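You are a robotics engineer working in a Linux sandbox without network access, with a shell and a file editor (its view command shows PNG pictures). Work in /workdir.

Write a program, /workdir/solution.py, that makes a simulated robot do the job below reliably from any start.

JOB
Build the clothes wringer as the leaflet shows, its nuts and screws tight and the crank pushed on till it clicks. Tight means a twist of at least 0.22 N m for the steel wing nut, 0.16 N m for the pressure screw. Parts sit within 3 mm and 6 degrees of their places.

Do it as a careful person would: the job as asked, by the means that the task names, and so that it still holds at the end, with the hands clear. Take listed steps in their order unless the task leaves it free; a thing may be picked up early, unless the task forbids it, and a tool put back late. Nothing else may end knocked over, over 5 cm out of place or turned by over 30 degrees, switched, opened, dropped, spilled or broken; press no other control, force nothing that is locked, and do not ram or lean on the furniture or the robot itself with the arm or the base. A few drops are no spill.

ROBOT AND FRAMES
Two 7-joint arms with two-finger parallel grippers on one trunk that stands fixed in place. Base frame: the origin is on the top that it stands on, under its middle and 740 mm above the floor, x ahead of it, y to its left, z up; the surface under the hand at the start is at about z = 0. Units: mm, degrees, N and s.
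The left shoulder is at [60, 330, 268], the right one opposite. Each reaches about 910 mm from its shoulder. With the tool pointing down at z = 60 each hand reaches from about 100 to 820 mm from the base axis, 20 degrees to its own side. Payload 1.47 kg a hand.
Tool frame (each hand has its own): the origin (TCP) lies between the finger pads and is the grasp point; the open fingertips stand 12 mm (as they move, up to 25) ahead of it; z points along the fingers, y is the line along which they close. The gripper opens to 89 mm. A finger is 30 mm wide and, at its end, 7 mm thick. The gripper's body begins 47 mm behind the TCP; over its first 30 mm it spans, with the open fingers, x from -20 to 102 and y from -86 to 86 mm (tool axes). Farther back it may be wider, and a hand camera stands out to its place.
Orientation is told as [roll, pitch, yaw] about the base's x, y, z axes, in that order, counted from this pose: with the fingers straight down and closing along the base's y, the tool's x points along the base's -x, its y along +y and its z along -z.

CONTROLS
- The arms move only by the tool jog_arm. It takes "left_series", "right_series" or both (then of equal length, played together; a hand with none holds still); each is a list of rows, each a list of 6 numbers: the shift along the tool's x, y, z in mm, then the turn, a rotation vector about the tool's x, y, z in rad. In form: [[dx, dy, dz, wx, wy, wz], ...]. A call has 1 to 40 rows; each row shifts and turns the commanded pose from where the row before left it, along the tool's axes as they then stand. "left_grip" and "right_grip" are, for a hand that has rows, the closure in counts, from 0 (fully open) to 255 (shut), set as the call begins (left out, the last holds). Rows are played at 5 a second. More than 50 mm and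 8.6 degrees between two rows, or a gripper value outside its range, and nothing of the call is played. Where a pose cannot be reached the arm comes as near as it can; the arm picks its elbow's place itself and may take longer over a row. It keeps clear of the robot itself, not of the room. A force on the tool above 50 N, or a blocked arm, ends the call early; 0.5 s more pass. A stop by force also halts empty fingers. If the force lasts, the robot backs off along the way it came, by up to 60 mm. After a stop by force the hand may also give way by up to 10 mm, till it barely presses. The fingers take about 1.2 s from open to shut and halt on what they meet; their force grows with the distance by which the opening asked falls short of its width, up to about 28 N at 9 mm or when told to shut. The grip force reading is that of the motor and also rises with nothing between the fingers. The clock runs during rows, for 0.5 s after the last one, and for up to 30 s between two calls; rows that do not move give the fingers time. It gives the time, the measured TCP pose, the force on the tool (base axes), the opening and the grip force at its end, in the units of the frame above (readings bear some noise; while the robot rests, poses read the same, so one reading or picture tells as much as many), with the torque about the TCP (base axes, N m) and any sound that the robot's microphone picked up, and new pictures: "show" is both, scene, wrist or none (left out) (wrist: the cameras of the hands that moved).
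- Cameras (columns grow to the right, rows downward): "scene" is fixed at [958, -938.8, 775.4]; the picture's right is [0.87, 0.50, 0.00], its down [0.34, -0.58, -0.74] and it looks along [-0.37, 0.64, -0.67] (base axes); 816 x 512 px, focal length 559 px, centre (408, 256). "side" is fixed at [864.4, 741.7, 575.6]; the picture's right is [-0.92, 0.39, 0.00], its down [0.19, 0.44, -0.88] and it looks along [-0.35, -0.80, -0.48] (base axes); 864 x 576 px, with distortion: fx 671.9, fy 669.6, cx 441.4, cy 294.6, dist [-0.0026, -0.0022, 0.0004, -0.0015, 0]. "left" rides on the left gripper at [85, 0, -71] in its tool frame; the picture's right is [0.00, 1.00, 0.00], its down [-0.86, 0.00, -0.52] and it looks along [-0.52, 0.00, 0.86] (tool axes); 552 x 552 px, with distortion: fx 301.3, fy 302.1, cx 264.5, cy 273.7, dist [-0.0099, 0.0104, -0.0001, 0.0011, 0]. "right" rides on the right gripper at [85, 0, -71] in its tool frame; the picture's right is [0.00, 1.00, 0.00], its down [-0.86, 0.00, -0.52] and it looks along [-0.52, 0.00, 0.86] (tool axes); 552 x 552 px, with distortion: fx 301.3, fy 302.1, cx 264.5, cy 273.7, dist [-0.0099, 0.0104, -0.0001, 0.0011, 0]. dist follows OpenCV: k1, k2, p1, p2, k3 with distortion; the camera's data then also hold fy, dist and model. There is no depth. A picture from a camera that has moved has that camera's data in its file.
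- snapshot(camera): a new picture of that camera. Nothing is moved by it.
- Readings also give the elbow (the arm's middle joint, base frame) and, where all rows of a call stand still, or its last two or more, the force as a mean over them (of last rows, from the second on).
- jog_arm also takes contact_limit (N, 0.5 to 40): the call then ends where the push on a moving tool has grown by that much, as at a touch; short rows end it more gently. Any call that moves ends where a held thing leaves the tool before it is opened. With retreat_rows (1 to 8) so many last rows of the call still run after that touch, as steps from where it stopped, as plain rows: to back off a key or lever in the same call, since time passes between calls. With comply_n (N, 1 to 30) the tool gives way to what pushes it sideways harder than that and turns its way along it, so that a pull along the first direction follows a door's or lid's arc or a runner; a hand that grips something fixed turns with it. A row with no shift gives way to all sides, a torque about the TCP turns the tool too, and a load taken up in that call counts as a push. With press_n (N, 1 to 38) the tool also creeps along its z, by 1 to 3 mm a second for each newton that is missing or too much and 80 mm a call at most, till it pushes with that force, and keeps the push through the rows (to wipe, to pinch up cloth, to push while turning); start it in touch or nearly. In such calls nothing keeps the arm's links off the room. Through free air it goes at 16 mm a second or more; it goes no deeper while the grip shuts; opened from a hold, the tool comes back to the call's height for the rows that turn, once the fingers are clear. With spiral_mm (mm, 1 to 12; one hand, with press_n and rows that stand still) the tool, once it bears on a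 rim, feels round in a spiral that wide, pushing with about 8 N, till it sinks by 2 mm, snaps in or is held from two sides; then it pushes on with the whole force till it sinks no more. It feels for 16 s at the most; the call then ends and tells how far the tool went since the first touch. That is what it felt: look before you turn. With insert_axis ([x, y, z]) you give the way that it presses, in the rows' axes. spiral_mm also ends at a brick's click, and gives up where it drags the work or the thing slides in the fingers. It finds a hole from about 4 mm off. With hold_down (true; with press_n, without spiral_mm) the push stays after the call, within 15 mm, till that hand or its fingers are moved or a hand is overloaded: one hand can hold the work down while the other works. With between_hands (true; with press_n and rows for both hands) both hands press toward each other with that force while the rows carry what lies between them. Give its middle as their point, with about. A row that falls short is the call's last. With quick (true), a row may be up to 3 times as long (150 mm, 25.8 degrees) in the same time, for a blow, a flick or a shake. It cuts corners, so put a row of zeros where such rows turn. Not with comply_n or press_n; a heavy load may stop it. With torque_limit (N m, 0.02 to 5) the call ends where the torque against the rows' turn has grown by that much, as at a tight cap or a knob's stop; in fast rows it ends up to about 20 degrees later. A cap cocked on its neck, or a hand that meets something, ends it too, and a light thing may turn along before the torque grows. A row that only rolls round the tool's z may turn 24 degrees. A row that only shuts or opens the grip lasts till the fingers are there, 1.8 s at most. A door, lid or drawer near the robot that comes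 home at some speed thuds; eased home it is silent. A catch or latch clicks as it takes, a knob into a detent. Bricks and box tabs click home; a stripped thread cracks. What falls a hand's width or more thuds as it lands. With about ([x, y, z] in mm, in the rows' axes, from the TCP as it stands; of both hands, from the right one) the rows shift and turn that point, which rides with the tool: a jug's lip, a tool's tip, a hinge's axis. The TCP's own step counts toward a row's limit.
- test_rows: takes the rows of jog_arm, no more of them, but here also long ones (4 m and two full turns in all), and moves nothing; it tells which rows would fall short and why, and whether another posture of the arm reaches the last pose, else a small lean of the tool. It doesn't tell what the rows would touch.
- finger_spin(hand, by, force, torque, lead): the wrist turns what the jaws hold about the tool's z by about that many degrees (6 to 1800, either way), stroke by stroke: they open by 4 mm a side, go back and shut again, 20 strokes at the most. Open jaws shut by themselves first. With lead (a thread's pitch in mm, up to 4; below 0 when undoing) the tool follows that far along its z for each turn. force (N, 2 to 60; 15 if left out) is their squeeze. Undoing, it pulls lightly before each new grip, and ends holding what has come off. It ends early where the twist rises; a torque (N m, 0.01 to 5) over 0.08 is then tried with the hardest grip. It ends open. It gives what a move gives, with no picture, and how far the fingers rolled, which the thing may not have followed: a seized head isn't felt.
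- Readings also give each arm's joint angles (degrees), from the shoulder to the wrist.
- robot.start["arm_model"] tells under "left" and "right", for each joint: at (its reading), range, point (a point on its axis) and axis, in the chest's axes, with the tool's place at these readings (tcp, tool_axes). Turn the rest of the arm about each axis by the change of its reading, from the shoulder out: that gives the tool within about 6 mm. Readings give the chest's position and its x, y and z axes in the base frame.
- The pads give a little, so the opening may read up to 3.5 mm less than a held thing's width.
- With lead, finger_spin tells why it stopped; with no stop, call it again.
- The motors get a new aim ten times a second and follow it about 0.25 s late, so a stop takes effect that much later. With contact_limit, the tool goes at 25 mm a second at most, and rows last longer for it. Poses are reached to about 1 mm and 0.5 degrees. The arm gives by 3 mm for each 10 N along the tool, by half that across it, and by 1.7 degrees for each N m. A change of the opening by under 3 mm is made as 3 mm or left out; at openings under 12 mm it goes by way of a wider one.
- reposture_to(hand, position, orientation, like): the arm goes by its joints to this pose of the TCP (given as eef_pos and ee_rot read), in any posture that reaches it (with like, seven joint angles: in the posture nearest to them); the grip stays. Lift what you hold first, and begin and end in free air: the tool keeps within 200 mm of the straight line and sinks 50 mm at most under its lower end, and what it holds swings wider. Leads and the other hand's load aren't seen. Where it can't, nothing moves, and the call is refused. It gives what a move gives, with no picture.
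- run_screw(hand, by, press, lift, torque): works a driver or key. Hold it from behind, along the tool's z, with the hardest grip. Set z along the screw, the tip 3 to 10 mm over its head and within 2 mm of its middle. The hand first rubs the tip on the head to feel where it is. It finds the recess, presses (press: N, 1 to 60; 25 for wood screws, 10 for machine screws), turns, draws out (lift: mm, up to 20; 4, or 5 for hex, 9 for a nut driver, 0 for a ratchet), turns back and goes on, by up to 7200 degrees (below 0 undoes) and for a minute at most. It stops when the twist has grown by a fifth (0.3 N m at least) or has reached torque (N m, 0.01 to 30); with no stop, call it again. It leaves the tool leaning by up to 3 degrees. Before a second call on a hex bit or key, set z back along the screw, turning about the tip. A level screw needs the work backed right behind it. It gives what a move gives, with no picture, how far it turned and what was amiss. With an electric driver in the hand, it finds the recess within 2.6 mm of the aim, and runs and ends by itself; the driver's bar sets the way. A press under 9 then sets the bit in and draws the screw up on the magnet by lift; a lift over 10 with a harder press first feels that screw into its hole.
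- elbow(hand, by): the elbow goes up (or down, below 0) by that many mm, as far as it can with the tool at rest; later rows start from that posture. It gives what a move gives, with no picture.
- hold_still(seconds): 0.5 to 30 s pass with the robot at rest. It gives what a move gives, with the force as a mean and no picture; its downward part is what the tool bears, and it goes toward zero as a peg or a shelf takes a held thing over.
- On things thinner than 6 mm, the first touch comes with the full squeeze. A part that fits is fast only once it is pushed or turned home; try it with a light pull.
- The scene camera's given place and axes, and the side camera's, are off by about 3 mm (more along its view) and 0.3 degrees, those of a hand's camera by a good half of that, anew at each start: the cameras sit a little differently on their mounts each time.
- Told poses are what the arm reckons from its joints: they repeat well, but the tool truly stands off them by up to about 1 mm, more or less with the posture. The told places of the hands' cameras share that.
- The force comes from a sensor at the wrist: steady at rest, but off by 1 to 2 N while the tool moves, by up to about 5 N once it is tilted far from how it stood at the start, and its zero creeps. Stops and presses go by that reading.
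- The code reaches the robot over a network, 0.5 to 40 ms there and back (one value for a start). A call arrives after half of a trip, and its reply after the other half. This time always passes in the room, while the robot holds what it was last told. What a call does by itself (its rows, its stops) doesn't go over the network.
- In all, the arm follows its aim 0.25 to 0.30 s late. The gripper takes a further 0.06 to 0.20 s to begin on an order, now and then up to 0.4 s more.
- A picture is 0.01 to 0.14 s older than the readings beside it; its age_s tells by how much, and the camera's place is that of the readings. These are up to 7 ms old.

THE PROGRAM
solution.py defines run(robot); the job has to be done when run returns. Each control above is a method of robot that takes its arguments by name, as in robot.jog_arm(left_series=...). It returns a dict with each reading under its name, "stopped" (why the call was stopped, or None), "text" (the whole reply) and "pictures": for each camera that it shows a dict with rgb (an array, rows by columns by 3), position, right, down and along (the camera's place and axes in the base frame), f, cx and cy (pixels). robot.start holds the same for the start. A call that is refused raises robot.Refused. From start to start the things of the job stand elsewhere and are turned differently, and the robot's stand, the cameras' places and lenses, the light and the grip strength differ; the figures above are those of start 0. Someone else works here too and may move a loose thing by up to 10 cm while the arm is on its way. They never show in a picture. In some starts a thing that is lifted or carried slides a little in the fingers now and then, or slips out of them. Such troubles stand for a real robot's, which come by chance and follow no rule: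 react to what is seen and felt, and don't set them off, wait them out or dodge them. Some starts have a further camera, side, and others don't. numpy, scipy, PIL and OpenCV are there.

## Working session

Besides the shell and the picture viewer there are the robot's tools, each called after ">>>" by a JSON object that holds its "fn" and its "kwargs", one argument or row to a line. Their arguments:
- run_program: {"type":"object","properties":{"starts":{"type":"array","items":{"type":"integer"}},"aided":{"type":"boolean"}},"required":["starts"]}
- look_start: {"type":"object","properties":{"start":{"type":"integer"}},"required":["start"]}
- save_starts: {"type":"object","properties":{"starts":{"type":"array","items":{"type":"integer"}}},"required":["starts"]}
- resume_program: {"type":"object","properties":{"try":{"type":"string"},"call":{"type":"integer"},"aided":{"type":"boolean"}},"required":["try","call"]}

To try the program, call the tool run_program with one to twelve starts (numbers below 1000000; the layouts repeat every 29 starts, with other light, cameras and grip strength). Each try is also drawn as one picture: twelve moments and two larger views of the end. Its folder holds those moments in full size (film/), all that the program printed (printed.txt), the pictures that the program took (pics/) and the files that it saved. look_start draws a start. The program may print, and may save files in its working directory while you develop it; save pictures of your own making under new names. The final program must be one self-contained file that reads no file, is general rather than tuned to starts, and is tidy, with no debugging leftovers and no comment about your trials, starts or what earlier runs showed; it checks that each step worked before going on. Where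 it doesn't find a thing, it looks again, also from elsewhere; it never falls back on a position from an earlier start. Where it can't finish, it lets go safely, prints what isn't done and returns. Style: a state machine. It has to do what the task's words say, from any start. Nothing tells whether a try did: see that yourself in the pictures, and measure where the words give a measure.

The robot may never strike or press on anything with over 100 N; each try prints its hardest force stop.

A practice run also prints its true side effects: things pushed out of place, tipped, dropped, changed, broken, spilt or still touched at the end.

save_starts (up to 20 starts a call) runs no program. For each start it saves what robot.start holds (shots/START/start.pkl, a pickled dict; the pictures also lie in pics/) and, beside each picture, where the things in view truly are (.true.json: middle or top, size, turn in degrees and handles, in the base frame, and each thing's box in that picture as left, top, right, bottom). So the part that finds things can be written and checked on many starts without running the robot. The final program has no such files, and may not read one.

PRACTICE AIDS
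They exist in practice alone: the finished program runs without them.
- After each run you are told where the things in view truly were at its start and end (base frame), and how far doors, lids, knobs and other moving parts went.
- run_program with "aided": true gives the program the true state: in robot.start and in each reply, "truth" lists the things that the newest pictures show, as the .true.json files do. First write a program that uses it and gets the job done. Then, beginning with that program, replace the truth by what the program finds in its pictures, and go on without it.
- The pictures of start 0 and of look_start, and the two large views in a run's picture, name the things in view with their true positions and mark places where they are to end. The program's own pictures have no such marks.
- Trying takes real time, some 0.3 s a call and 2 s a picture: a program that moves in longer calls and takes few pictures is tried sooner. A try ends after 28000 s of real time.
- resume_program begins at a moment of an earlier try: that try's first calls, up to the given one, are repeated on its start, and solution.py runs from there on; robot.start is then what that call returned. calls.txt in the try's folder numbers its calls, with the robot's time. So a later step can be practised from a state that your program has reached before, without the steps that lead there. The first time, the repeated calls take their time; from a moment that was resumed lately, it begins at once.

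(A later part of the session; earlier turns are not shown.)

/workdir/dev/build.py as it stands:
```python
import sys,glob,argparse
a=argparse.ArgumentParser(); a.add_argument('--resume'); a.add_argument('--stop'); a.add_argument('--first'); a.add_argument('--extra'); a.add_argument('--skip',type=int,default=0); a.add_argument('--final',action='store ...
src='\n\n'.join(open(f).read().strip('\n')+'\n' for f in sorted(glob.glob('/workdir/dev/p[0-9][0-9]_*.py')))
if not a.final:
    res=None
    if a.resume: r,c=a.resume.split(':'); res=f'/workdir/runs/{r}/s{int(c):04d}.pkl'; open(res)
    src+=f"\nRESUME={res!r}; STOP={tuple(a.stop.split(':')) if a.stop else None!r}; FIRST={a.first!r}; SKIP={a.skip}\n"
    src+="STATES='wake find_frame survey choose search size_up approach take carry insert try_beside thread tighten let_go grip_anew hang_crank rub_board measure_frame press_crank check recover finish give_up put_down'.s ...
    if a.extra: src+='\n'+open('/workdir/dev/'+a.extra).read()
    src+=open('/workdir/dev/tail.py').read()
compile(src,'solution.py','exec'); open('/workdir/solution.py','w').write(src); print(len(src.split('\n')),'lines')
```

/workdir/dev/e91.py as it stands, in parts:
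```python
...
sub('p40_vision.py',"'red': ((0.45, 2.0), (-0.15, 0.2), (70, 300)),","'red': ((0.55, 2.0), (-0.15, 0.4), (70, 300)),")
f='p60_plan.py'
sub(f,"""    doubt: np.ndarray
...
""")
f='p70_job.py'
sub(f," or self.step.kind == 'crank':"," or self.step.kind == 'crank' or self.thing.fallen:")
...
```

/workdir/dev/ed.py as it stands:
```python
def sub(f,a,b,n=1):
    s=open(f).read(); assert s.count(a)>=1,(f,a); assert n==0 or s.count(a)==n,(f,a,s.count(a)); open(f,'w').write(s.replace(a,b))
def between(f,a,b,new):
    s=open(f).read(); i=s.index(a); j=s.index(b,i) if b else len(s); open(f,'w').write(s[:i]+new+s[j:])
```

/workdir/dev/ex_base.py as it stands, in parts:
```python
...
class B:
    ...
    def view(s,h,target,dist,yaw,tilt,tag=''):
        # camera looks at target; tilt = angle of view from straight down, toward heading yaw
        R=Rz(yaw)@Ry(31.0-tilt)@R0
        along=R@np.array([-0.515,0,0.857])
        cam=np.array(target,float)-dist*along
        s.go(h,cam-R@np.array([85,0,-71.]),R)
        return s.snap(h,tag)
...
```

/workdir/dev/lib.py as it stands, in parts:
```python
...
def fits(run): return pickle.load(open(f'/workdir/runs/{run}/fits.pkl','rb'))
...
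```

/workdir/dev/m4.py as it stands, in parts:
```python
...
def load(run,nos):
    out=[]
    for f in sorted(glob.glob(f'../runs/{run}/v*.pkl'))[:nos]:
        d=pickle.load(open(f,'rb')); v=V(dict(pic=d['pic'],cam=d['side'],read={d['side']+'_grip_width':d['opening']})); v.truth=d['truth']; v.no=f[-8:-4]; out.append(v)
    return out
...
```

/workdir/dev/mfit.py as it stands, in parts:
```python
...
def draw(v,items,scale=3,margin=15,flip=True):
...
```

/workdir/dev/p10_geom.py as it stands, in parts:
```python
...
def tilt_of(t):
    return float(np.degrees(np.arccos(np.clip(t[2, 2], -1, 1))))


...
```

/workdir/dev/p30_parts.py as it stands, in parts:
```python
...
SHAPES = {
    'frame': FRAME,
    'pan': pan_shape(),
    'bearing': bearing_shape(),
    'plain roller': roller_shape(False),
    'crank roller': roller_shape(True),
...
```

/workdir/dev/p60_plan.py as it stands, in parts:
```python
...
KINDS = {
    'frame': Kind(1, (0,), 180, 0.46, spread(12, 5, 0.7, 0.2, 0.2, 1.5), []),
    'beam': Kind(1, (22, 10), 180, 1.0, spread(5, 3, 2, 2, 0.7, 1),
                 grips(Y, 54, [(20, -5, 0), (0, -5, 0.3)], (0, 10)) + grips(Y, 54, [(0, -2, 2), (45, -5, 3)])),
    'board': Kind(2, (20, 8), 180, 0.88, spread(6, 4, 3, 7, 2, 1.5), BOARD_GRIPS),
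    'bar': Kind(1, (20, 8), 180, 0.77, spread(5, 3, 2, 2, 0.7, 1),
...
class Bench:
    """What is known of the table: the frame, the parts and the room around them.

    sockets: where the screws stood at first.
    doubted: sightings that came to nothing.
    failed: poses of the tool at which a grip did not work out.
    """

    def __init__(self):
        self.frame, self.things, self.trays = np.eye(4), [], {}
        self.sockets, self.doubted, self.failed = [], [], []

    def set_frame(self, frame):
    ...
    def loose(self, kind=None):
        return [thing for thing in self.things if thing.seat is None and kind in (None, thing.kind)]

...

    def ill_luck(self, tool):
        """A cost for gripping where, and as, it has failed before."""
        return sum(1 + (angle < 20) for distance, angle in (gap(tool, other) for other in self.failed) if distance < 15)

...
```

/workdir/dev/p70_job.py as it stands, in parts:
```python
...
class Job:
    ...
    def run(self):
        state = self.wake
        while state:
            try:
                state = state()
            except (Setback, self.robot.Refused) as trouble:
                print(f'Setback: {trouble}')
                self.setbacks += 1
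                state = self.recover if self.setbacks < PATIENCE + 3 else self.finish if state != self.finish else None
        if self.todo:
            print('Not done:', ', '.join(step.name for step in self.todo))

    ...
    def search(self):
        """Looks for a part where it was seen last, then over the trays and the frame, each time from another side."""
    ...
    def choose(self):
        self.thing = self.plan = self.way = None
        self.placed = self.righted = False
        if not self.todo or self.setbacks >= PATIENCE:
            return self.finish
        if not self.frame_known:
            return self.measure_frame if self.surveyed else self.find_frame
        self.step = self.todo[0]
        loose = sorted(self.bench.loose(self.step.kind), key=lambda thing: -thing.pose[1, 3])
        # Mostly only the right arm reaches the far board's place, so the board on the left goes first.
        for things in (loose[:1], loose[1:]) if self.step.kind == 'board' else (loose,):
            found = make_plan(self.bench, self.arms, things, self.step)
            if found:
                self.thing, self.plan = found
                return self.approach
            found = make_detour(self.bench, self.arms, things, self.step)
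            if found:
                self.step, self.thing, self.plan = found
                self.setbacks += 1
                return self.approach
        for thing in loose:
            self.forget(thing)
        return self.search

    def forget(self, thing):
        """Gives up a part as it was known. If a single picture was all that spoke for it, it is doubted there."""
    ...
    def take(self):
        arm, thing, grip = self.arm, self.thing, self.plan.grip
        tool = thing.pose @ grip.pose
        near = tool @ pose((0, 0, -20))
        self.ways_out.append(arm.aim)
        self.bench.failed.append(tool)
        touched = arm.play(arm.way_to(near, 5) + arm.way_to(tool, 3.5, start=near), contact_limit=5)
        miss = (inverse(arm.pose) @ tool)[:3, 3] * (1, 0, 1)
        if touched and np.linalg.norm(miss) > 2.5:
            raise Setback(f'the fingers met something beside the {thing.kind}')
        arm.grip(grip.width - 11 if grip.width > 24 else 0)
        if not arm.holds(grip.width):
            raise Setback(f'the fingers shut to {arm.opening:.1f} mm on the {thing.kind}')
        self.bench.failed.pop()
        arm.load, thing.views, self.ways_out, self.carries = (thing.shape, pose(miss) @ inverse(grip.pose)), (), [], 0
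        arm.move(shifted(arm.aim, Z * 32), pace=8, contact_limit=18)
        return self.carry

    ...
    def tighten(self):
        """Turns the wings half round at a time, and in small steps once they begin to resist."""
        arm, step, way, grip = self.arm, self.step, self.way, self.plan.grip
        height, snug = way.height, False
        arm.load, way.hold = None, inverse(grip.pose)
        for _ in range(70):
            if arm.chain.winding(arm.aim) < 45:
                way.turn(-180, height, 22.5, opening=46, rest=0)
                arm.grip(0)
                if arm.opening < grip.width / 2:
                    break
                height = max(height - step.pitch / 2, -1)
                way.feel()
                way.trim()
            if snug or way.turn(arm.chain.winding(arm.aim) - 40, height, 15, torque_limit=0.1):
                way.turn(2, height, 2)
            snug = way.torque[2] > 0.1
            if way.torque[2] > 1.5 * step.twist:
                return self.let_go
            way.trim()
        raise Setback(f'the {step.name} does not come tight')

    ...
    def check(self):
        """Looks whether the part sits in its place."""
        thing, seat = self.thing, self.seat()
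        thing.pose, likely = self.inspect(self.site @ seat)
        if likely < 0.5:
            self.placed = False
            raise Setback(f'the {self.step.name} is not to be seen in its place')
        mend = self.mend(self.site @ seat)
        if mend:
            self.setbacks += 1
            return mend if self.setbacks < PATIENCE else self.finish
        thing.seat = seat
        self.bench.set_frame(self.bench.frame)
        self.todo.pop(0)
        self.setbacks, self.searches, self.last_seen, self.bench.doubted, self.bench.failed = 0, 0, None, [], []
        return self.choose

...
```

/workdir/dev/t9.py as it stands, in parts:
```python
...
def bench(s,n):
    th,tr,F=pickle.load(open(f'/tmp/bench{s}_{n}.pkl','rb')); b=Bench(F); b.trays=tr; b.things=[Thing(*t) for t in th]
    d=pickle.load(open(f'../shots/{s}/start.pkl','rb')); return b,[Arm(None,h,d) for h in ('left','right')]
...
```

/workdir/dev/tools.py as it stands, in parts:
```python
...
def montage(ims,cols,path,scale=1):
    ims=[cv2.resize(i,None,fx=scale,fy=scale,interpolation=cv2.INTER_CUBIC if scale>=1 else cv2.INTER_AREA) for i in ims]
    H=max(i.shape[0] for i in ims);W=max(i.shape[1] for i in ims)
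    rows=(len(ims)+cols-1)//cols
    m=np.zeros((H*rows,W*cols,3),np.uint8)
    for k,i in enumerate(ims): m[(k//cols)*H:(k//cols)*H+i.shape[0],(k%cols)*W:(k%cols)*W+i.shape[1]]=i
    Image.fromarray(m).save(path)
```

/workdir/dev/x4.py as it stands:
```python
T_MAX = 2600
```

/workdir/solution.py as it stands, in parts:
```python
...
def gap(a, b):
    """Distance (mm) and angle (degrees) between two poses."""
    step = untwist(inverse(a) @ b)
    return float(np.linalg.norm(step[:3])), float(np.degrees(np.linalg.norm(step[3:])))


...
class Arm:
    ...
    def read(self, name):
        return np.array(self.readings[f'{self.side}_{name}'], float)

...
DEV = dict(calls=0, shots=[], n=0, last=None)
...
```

```bash
cd /workdir; sed -n '/^\[529 t=1138 r=294/,/^\[600 /p' runs/029_start144/log.txt | cut -c1-190; echo ...; sed -n '/^\[681 /,/^\[693 /p' runs/029_start144/log.txt | cut -c1-190; echo ...;  sed -n '/^\[763 /,$p' runs/029_start144/log.txt | cut -c1-190; grep "STOP" runs/029_start144/log.txt | cut -c1-100 | tail -30; ls runs/029_start144/v*.pkl | sed 's/.*v0//' | tr '\n' ' '
```

```text
[529 t=1138 r=294] approach: left pressure screw ('right', array([ 0.  , 24.91, 58.04]), np.float64(3.0), 50.0, 3.0, False, 102)
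    fit v531 screw d [-2.17 -0.47  0.28 -2.25  3.35  7.71] like 0.46
    fit v531 screw d [-0.06 -1.09  0.19 -0.79  0.19  0.7 ] like 0.43
    fit v533 screw d [-2.43  0.45  0.19  0.68  4.69 16.25] like 0.38
    fit v533 screw d [-0.1   0.04 -0.04 -0.33 -0.67  3.45] like 0.35
[533 t=1148 r=336] take: left pressure screw 
Setback: the fingers shut to 25.2 mm on the screw
[535 t=1153 r=353] recover: left pressure screw 
[539 t=1159 r=376] search: left pressure screw 
    took in [('screw', 0.92, [612.0, -354.0, 17.0])] missing []
[541 t=1163 r=393] size_up: left pressure screw 
    fit v543 screw d [ 0.12 -1.33 -0.34 -0.42 -1.96 12.58] like 0.29
    fit v543 screw d [ 0.06 -3.54  0.45 -2.34  1.58 -2.19] like 0.22
    fit v545 screw d [-2.36 -5.12 -0.48  2.05  6.49 22.87] like 0.60
    fit v545 screw d [-2.31 -4.03  0.72 -0.22  6.56 25.1 ] like 0.58
[545 t=1173 r=435] choose: left pressure screw 
[545 t=1173 r=442] approach: left pressure screw ('right', array([25.  , 23.96, 41.  ]), np.float64(4.0), 32.0, 1.0, False, 102)
    fit v547 screw d [-1.9   3.62  0.72 -2.4   0.7  -6.68] like 0.51
    fit v547 screw d [-0.09  0.52  0.3   1.34 -0.03  0.47] like 0.46
    fit v549 screw d [-0.04  1.04  0.01  1.38  1.04 -2.12] like 0.61
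    fit v549 screw d [ 0.14  0.57  0.1   0.34  0.15 -0.24] like 0.58
[549 t=1187 r=495] take: left pressure screw 
[552 t=1193 r=525] carry: left pressure screw (19.2, array([-0.1 , -0.6 ,  0.9 ,  0.09, -0.05, -0.03]))
    fit v554 screw d [ 0.59  0.27 -0.37 -0.17  0.06 -0.04] like 0.64
    fit v554 screw d [ 0.34 -0.41 -0.03 -2.74 -0.16 -3.12] like 0.69
    fit v556 screw d [ 0.2  -0.4  -0.08 -0.19  0.08 -0.07] like 0.66
    fit v556 screw d [-0.4   0.35  0.36 -1.56 -0.31 -3.56] like 0.72
          t1200 h 23.7/23.4 off [ 0.3 -0.1  0. ] want [0. 0. 0.] F [-0.  0. -0.] T [-0.01 -0.   -0.01] 
          t1201 h 22.2/22.2 off [-0.6 -0.1 -0. ] want [0. 0. 0.] F [ 0.1 -0.1  0.1] T [ 0.    0.04 -0.01] 
          t1202 h 21.0/21.0 off [ 0.8 -0.  -0. ] want [0. 0. 0.] F [ 0.2 -0.1 -0. ] T [ 0.01  0.03 -0.01] 
[559 t=1202 r=580] insert: left pressure screw 
          t1205 h 15.2/15.0 off [-0.7 -0.2 -0. ] want [0. 0. 0.] F [-0.1 -0.1  0.4] T [ 0.    0.   -0.01] 
          t1206 h 5.4/5.0 off [ 0.7 -0.1 -0. ] want [0. 0. 0.] F [ 0.  -0.2  0.2] T [ 0.02  0.01 -0.01] 
          t1208 h 1.1/1.0 off [-0.5  0.5 -0. ] want [0. 0. 0.] F [ 0.1 -0.3  0.2] T [ 0.03  0.01 -0.01] 
[562 t=1208 r=606] let_go: left pressure screw 
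[564 t=1211 r=617] choose: left pressure screw 
[564 t=1211 r=618] approach: left pressure screw ('right', array([ 0.  , 24.78, 48.52]), 4.6, 50.0, 0.0, False, 0)
    fit v566 screw d [ 0.14  1.87  0.82  1.82 -1.94  8.46] like 0.58
    fit v566 screw d [ 0.14  1.87  0.82  1.82 -1.94  8.46] like 0.58
    fit v566 screw d [ 0.11 -0.01 -0.19  0.01  1.52  0.  ] like 0.50
    fit v568 screw d [ 0.29  0.73 -0.76  4.15 -0.14  2.25] like 0.61
    fit v568 screw d [ 0.22  1.74 -0.45  3.94 -0.31  6.45] like 0.62
[568 t=1218 r=648] take: left pressure screw 
   #569 jog_arm stopped in row 9 (right hand): CONTACT []
   #570 jog_arm stopped in row 2 (right hand): the held thing left the tool; the commanded pose is now the measured one []
Setback: the fingers shut to 24.8 mm on the screw
[570 t=1224 r=676] recover: left pressure screw 
[574 t=1231 r=700] search: left pressure screw 
    took in [('screw', 1.03, [510.0, -584.0, 15.0])] missing []
[576 t=1234 r=713] size_up: left pressure screw 
    fit v578 screw d [-0.47  2.08 -1.08  0.56  1.25  2.76] like 0.51
    fit v578 screw d [-1.31  2.91 -1.41  0.43  1.44  1.22] like 0.50
    fit v578 screw d [-0.25 -0.01 -0.02  0.01  0.02 -0.01] like 0.49
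    fit v580 screw d [-0.84  1.99  0.11  2.75  0.57 -1.58] like 0.66
    fit v580 screw d [ 0.04  0.54 -0.06  0.7  -0.62 -1.97] like 0.59
    fit v580 screw d [-0.36 -0.02 -0.01  0.03  0.21 -0.01] like 0.58
[580 t=1242 r=745] choose: left pressure screw 
[580 t=1242 r=746] approach: left pressure screw ('right', array([ 0.  , 24.78, 48.52]), 4.6, 50.0, 0.0, False, 0)
    fit v582 screw d [-0.32  2.37  0.13  3.99  0.83  8.1 ] like 0.61
    fit v582 screw d [-0.22  0.55  0.1   1.21  0.5  -0.14] like 0.54
    fit v582 screw d [ 0.1  -0.04 -0.05  0.06 -0.24 -0.  ] like 0.49
    fit v584 screw d [ 0.2   0.68 -0.39  4.07  0.58  2.57] like 0.60
    fit v584 screw d [-0.03  0.92 -0.14  1.7   0.18  0.58] like 0.60
    fit v584 screw d [ 0.11 -0.05 -0.02  0.04  0.08  0.  ] like 0.60
[584 t=1252 r=782] take: left pressure screw 
[587 t=1259 r=810] carry: left pressure screw (36.0, array([-0.8 , -1.  ,  0.7 ,  0.22, -0.11,  0.04]))
    fit v589 screw d [ 0.18 -0.32  0.21 -0.02  0.05  0.01] like 0.64
    fit v589 screw d [0.17 2.15 0.02 1.84 0.   0.3 ] like 0.67
    fit v591 screw d [ 0.02 -0.42  0.08  0.05  0.05  0.01] like 0.62
    fit v591 screw d [ 0.03  2.52 -0.16  2.32 -0.08  0.34] like 0.66
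          t1267 h 23.8/23.4 off [ 0.5  0.1 -0. ] want [0. 0. 0.] F [0.1 0.2 0.2] T [-0.01  0.   -0.  ] 
          t1268 h 22.0/22.2 off [-0.   0.4 -0. ] want [0. 0. 0.] F [-0.1  0.4  0.4] T [-0.01 -0.02  0.03] 
          t1270 h 21.0/21.0 off [-0.8 -0.5 -0. ] want [0. 0. 0.] F [0.  0.2 0.3] T [-0.    0.    0.01] 
[594 t=1270 r=866] insert: left pressure screw 
   #595 jog_arm stopped in row 6 (right hand): CONTACT []
     STOP t1271 h 18.9/19.0 off [ 0.5  0.2 -0. ] want [0. 0. 0.] F [0.  0.1 1.1] T [-0.03 -0.03  0.02] 
          t1272 h 18.9/17.8 off [ 0.4  0.2 -0. ] want [0. 0. 0.] F [0.7 0.2 3.1] T [-0.1  -0.05  0.03] 
[596 t=1272 r=881] try_beside: left pressure screw 
          t1274 h 23.1/23.4 off [ 0.4  0.5 -0. ] want [0. 0. 0.] F [ 0.1 -0.1 -0.1] T [-0.01 -0.01  0.01] 
          t1275 h 23.0/23.3 off [-1.2  0.2 -0. ] want [-1.  -0.1  0. ] F [ 0.1 -0.1 -0.2] T [-0.03 -0.01 -0.01] 
          t1276 h 22.0/22.1 off [-0.1 -0.5 -0. ] want [-1.  -0.1  0. ] F [-0.  -0.1 -0.1] T [ 0.01 -0.02  0.03] 
          t1277 h 21.0/20.9 off [-0.9  0.2 -0. ] want [-1.  -0.1  0. ] F [0.2 0.1 0.1] T [0.01 0.01 0.  ] 
[600 t=1277 r=902] insert: left pressure screw 
...
[681 t=1375 r=1362] recover: left pressure screw 
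[684 t=1378 r=1374] carry: left pressure screw (36.0, array([ 0.6 ,  0.  ,  0.4 , -0.11,  0.08,  0.09]))
    fit v686 screw d [-0.03 -0.13  0.02 -0.13  0.07  0.01] like 0.64
    fit v686 screw d [-0.1   3.18 -0.21  2.42  0.25  0.44] like 0.69
    fit v688 screw d [ 0.03 -0.03  0.1   0.37  0.01  0.01] like 0.63
    fit v688 screw d [0.02 0.47 0.09 1.66 0.03 0.31] like 0.64
          t1384 h 23.6/23.4 off [ 0.1  0.8 -0. ] want [0. 0. 0.] F [-0.  -0.1 -0.1] T [-0.   -0.02  0.02] 
          t1385 h 21.9/22.2 off [-0.  -0.3 -0. ] want [0. 0. 0.] F [-0.1 -0.  -0.1] T [ 0.01 -0.    0.01] 
          t1386 h 20.9/21.0 off [ 0.5  0.8 -0. ] want [0. 0. 0.] F [ 0.1 -0.1  0.1] T [ 0.03 -0.    0.02] 
[691 t=1386 r=1413] insert: left pressure screw 
   #692 jog_arm stopped in row 5 (right hand): CONTACT []
     STOP t1388 h 19.0/19.1 off [-0.3 -0.5 -0. ] want [0. 0. 0.] F [ 0.1 -0.1  1.2] T [ 0.01 -0.    0.  ] 
          t1389 h 19.0/17.9 off [-0.4 -0.5 -0. ] want [0. 0. 0.] F [0.5 0.1 3.1] T [-0.05 -0.03  0.01] 
[693 t=1389 r=1426] try_beside: left pressure screw 
...
[763 t=1473 r=1817] try_beside: left pressure screw 
          t1474 h 24.0/23.6 off [ 1.7 -2.8 -0. ] want [ 1.5 -2.3 -0. ] F [-0.2  0.1 -0.2] T [-0.04 -0.04  0.03] 
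          t1476 h 23.6/23.5 off [-4.1 -0.6 -0. ] want [-4.5 -0.1  0. ] F [-0.2 -0.  -0.1] T [-0.   -0.01  0.02] 
          t1477 h 22.3/22.3 off [-4.9 -0.1 -0. ] want [-4.5 -0.1  0. ] F [-0.3 -0.  -0.1] T [ 0.01 -0.03  0.01] 
          t1478 h 21.3/21.1 off [-3.9 -0.5 -0. ] want [-4.5 -0.1  0. ] F [-0.3  0.1 -0.2] T [-0.01 -0.01  0.02] 
[767 t=1478 r=1839] insert: left pressure screw 
          t1480 h 15.0/15.1 off [-4.8 -0.2 -0. ] want [-4.5 -0.1  0. ] F [-0.2  0.3  0.1] T [-0.   -0.03  0.03] 
          t1482 h 4.0/4.1 off [-4.5 -0.1 -0. ] want [-4.5 -0.1  0. ] F [-0.4  0.   0.3] T [ 0.04 -0.03  0.04] 
   #770 jog_arm stopped in row 6 (right hand): CONTACT []
     STOP t1484 h 1.1/1.1 off [-4.7 -0.2 -0. ] want [-4.5 -0.1  0. ] F [-0.2  0.2  1.2] T [-0.   -0.03  0.03] 
          t1485 h 1.1/-0.0 off [-4.7 -0.2  0. ] want [-4.5 -0.1  0. ] F [0.5 0.2 3.2] T [-0.06 -0.06  0.04] 
[771 t=1485 r=1873] let_go: left pressure screw 
[773 t=1488 r=1885] choose: left pressure screw 
[773 t=1488 r=1885] finish: left pressure screw 
Not done: left pressure screw, near feed board, far feed board, crank
END ('finish', 'left pressure screw') calls 775 t 1494.3 real 1905
     STOP t1271 h 18.9/19.0 off [ 0.5  0.2 -0. ] want [0. 0. 0.] F [0.  0.1 1.1] T [-0.03 -0.03  0.0
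     STOP t1279 h 19.1/19.2 off [-0.9  0.2 -0. ] want [-1.  -0.1  0. ] F [-0.1  0.3  1. ] T [-0.05 -
     STOP t1287 h 19.1/19.2 off [ 0.2  1.9 -0. ] want [ 0.4  1.6 -0. ] F [-0.2  0.2  1.1] T [-0.02 -
     STOP t1294 h 19.1/19.2 off [ 0.  -1.2 -0. ] want [ 0.5 -1.  -0. ] F [0.  0.1 0.8] T [-0.05 -0.0
     STOP t1302 h 19.2/19.3 off [ 1.2  0.4 -0. ] want [ 1.5 -0.1 -0. ] F [ 0.1 -0.3  0.8] T [-0.02 -
     STOP t1310 h 19.1/19.2 off [-1.7  1.6 -0. ] want [-1.5  1.4 -0. ] F [-0.1 -0.2  0.8] T [-0.02 -
     STOP t1317 h 19.0/19.1 off [ 1.  -1.3 -0. ] want [ 1.4 -1.4  0. ] F [ 0.1 -0.1  0.8] T [-0.05  
     STOP t1324 h 18.9/19.0 off [ 1.4  1.  -0. ] want [1.2 1.3 0. ] F [-0.1 -0.1  0.9] T [-0.02 -0.0
     STOP t1332 h 19.1/19.1 off [ 2.5 -0.3 -0. ] want [ 2.8 -0.6 -0. ] F [ 0.1 -0.3  0.9] T [-0.01  
     STOP t1340 h 19.1/19.2 off [ 2.9  0.8 -0. ] want [ 3.3  1.  -0. ] F [0.  0.1 1. ] T [-0.03 -0.0
     STOP t1347 h 18.9/19.0 off [ 0.8 -2.8 -0. ] want [ 0.9 -2.8 -0. ] F [0.  0.1 0.8] T [-0.03  0.0
     STOP t1355 h 19.1/19.2 off [ 1.7 -1.8 -0. ] want [ 2.4 -1.8 -0. ] F [0.2 0.1 0.7] T [-0.05 -0.0
     STOP t1364 h 19.1/19.1 off [ 4.   0.2 -0. ] want [ 4.1  0.3 -0. ] F [-0.2  0.1  0.7] T [-0.04 -
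     STOP t1371 h 18.9/19.0 off [ 0.   2.4 -0. ] want [0.6 2.5 0. ] F [-0.1 -0.   0.9] T [-0.02 -0.0
     STOP t1388 h 19.0/19.1 off [-0.3 -0.5 -0. ] want [0. 0. 0.] F [ 0.1 -0.1  1.2] T [ 0.01 -0.    
     STOP t1395 h 19.1/19.2 off [-0.2  1.1 -0. ] want [-0.3  1.2  0. ] F [ 0.3 -0.3  1.4] T [0.05 0.
     STOP t1403 h 19.1/19.1 off [ 1.1  1.  -0. ] want [ 1.3  0.5 -0. ] F [-0.1 -0.1  0.7] T [-0.03 -
     STOP t1410 h 19.2/19.2 off [ 1.1 -0.5 -0. ] want [ 1.2 -0.7  0. ] F [ 0.1 -0.4  1.1] T [ 0.03 -
     STOP t1418 h 19.2/19.2 off [-2.2 -0.8 -0. ] want [-1.7 -0.3 -0. ] F [-0.  -0.3  1. ] T [ 0.02 -
     STOP t1426 h 19.2/19.2 off [-0.3 -2.  -0. ] want [ 0.2 -2.   0. ] F [-0.  -0.   1.2] T [ 0.03 -
     STOP t1434 h 19.1/19.1 off [ 0.6  2.8 -0. ] want [0.9 2.6 0. ] F [-0.1  0.2  1.1] T [-0.   -0.0
     STOP t1441 h 18.8/18.8 off [-2.4  0.9 -0. ] want [-1.7  1.2 -0. ] F [ 0.1 -0.4  1. ] T [ 0.04 -
     STOP t1449 h 19.1/19.1 off [ 2.2 -0.8 -0. ] want [ 2.3 -0.6  0. ] F [0.1 0.  0.9] T [-0.04  0. 
     STOP t1456 h 19.1/19.1 off [-0.9  2.3 -0. ] want [-1.4  2.4 -0. ] F [-0.6 -0.   0.8] T [-0.   -
     STOP t1464 h 19.1/19.1 off [ 1.4  2.2 -0. ] want [1.7 1.9 0. ] F [-0.1 -0.   1.1] T [-0.01 -0.0
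     STOP t1472 h 19.1/19.1 off [ 1.3 -2.9 -0. ] want [ 1.5 -2.3 -0. ] F [-0.3  0.1  1.1] T [-0.02 -
     STOP t1484 h 1.1/1.1 off [-4.7 -0.2 -0. ] want [-4.5 -0.1  0. ] F [-0.2  0.2  1.2] T [-0.   -0.
518.pkl 520.pkl 523.pkl 525.pkl 527.pkl 529.pkl 531.pkl 533.pkl 541.pkl 543.pkl 545.pkl 547.pkl 549.pkl 554.pkl 556.pkl 566.pkl 568.pkl 576.pkl 578.pkl 580.pkl 582.pkl 584.pkl 589.pkl 591.pkl 604.pkl 623.pkl 642.pkl 661.pkl 686.pkl 688.pkl 701.pkl 720.pkl 739.pkl 758.pkl 
```

```bash
cd /workdir/dev; cat > t99.py <<'E'
from st import *
run='029_start144'; fits=pickle.load(open(f'/workdir/runs/{run}/fits.pkl','rb')); ims=[]
for no in (531,533,567,568,583,584,589,591,686,688):
    f=[x for x in fits if x['no']==no and x['kind']=='screw']
    if not f: continue
    v=view(run,no); w=f[-1]['where']; print(no,len(f),w[:3,3],tilt_of(w))
    ims.append(cv2.resize(draw(v,[(SHAPES['screw'],w)],6,14),(380,380)))
montage(ims,5,'/workdir/pics/m.png')
E
python t99.py
```

```text
531 2 [ 604.64 -353.23    9.38] 80.49095761341056
533 2 [ 604.74 -353.28    9.39] 80.32497698697878
568 2 [ 512.84 -584.93   20.3 ] 105.95648545038402
584 3 [ 511.25 -585.6    18.43] 102.04289497966555
589 2 [ 622.14 -272.09   51.79] 2.025744743650948
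591 2 [ 621.87 -272.57   28.78] 2.4693007028994
686 2 [ 622.23 -273.09   51.62] 2.4501525845671863
688 2 [ 622.04 -270.25   29.14] 1.4252717422988745
```

View /workdir/pics/m.png

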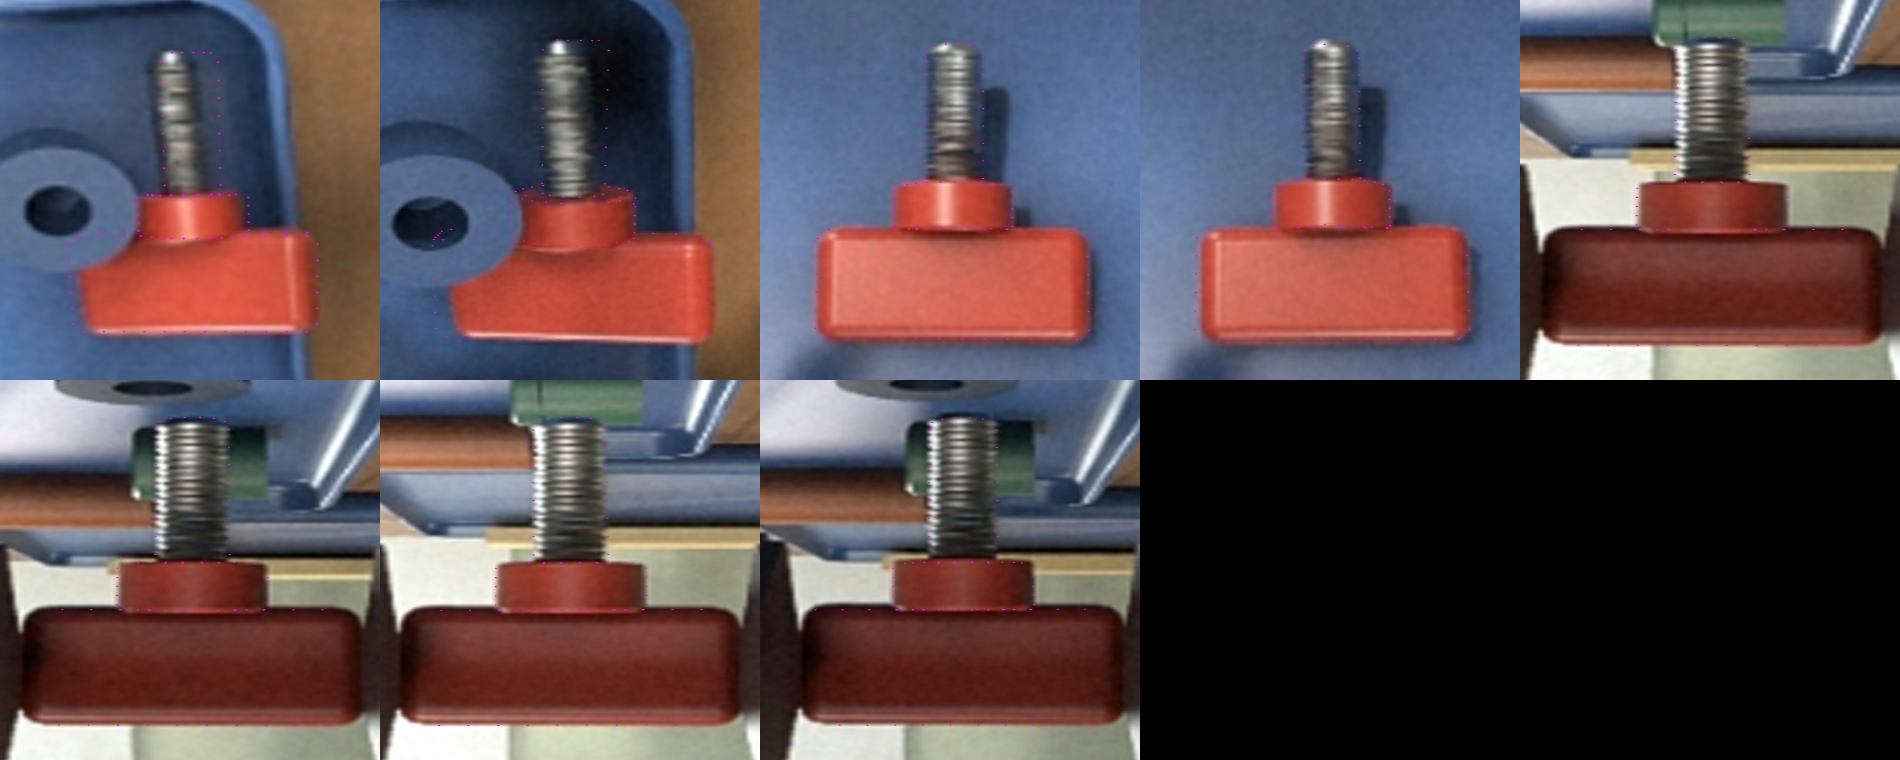

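```bash
cd /workdir/dev; python - <<'E'
from ed import *
sub('p60_plan.py',"""    def ill_luck(self, tool):
""","""    def note_socket(self, thing):
        \"\"\"A screw that has been measured closely and gripped tells better where its socket is.\"\"\"
        if thing.sort is KINDS['screw']:
            self.sockets = [thing.pose if gap(socket, thing.pose)[0] < 15 else socket for socket in self.sockets]

    def ill_luck(self, tool):
""",1)
sub('p60_plan.py',"    sockets: where the screws stood at first.\n","    sockets: the holders in which the screws stood at first.\n",1)
sub('p70_job.py',"""        self.bench.failed.pop()
""","""        self.bench.failed.pop()
        self.bench.note_socket(thing)
""",1)
sub('p70_job.py',"""        self.setbacks += 1
        for thing in self.bench.loose():
            for choice in (0, 3) if thing.fallen else ():
""","""        for thing in self.bench.loose('screw'):
            for choice in (0, 3) if thing.fallen else ():
""",1)
sub('p70_job.py',"""        for thing in loose:
            self.forget(thing)
        return self.search
""","""        for thing in loose:
            self.setbacks += thing.fallen
            self.forget(thing)
        return self.search
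""",1)
E
python build.py --extra x4.py; (timeout 300 python fake.py 1 | tail -2) ; python build.py --final; cd ..; awk 'length>120{print FILENAME": "FNR" long"}' solution.py; python - <<'E'
import ast,re,collections
src=open('/workdir/solution.py').read(); t=ast.parse(src)
words=collections.Counter(re.findall(r'[A-Za-z_]\w*',src))
for n in ast.walk(t):
    if isinstance(n,(ast.FunctionDef,ast.ClassDef)) and words[n.name]<2: print('unused',n.name)
    if isinstance(n,ast.Name) and isinstance(n.ctx,ast.Store) and words[n.id]<2: print('unused var',n.id)
    if isinstance(n,ast.Attribute) and isinstance(n.ctx,ast.Store) and words[n.attr]<2: print('unused attr',n.attr)
    if isinstance(n,(ast.Import,ast.ImportFrom)):
        for a in n.names:
            if words[(a.asname or a.name).split('.')[0]]<2: print('unused import',a.name)
print([l for l in src.split('\n') if re.search(r'open\(|pickle|truth|start \d|trial|DEV',l)])
E
head -30 solution.py; grep -n "#" solution.py | grep -v -- "-----" | cut -c1-170
```

```text
2362 lines
END ('finish', None) calls 502 t 886.900000000051 real 48
2204 lines
[]
"""Builds the clothes wringer in the leaflet's order, with two arms and the cameras on their hands.

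The parts are found by fitting solid models of them to the edges in the pictures. Each one is measured
again in the hand, brought to its place, put in by feel and looked at afterwards. The class Job at the
end of the file is the state machine. Lengths are in mm, angles in degrees, forces in N and torques in N m.
"""
import contextlib
import functools
import itertools
import re
from dataclasses import dataclass

import cv2
import numpy as np
from scipy import fft
from scipy.spatial.transform import Rotation

X, Y, Z = np.eye(3)
DOWN = np.diag([-1.0, 1.0, -1.0])


# ---------------------------------------------------------------- poses

def rot(axis, degrees):
    return Rotation.from_rotvec(np.radians(degrees) * np.asarray(axis, float)).as_matrix()


def pose(position=(0, 0, 0), rotation=None):
    result = np.eye(4)
    result[:3, 3] = position
381:# Each paint as ranges of log(red / green), log(green / blue) and brightness.
1591:            # A part that sits higher or lower than it seemed to is off along the camera's line of sight.
1684:    # ---- getting about
1718:    # ---- looking round
1812:    # ---- taking a part
1823:        # Mostly only the right arm reaches the far board's place, so the board on the left goes first.
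1885:    # ---- putting it in
1928:            # The elbow drifts during the long turn; a halt well away from the leaflet lets it be raised again.
2150:    # ---- trouble, and the end
2197:            # At its usual place of rest, the left arm may touch the leaflet with its shoulder.
```

```bash
cd /workdir/dev; python - <<'E'
from ed import *
sub('p70_job.py',"""            if way.torque[2] > 1.5 * step.twist:
                return self.let_go
""","""            if way.torque[2] > 1.5 * step.twist:
                print(f'The {step.name} is tight, at {way.torque[2]:.2f} N m.')
                return self.let_go
""",1)
sub('p70_job.py',"""        self.todo.pop(0)
""","""        print(f'Done: {self.todo.pop(0).name}')
""",1)
E
python build.py --extra x4.py; (timeout 300 python fake.py 1 | tail -2) ; python build.py --final; cp -r /workdir/dev /workdir/dev_bak_030; cp /workdir/solution.py /workdir/dev_bak_030/final_solution.py; python -c "
import importlib.util
s=importlib.util.spec_from_file_location('s','/workdir/solution.py'); m=importlib.util.module_from_spec(s); import sys; sys.modules['s']=m; s.loader.exec_module(m); print(m.run)"; tail -5 /workdir/solution.py
```

```text
2363 lines
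END ('finish', None) calls 502 t 886.900000000051 real 51
2205 lines
<function run at 0x7efdc4b59ee0>
        return None


def run(robot):
    Job(robot).run()
```

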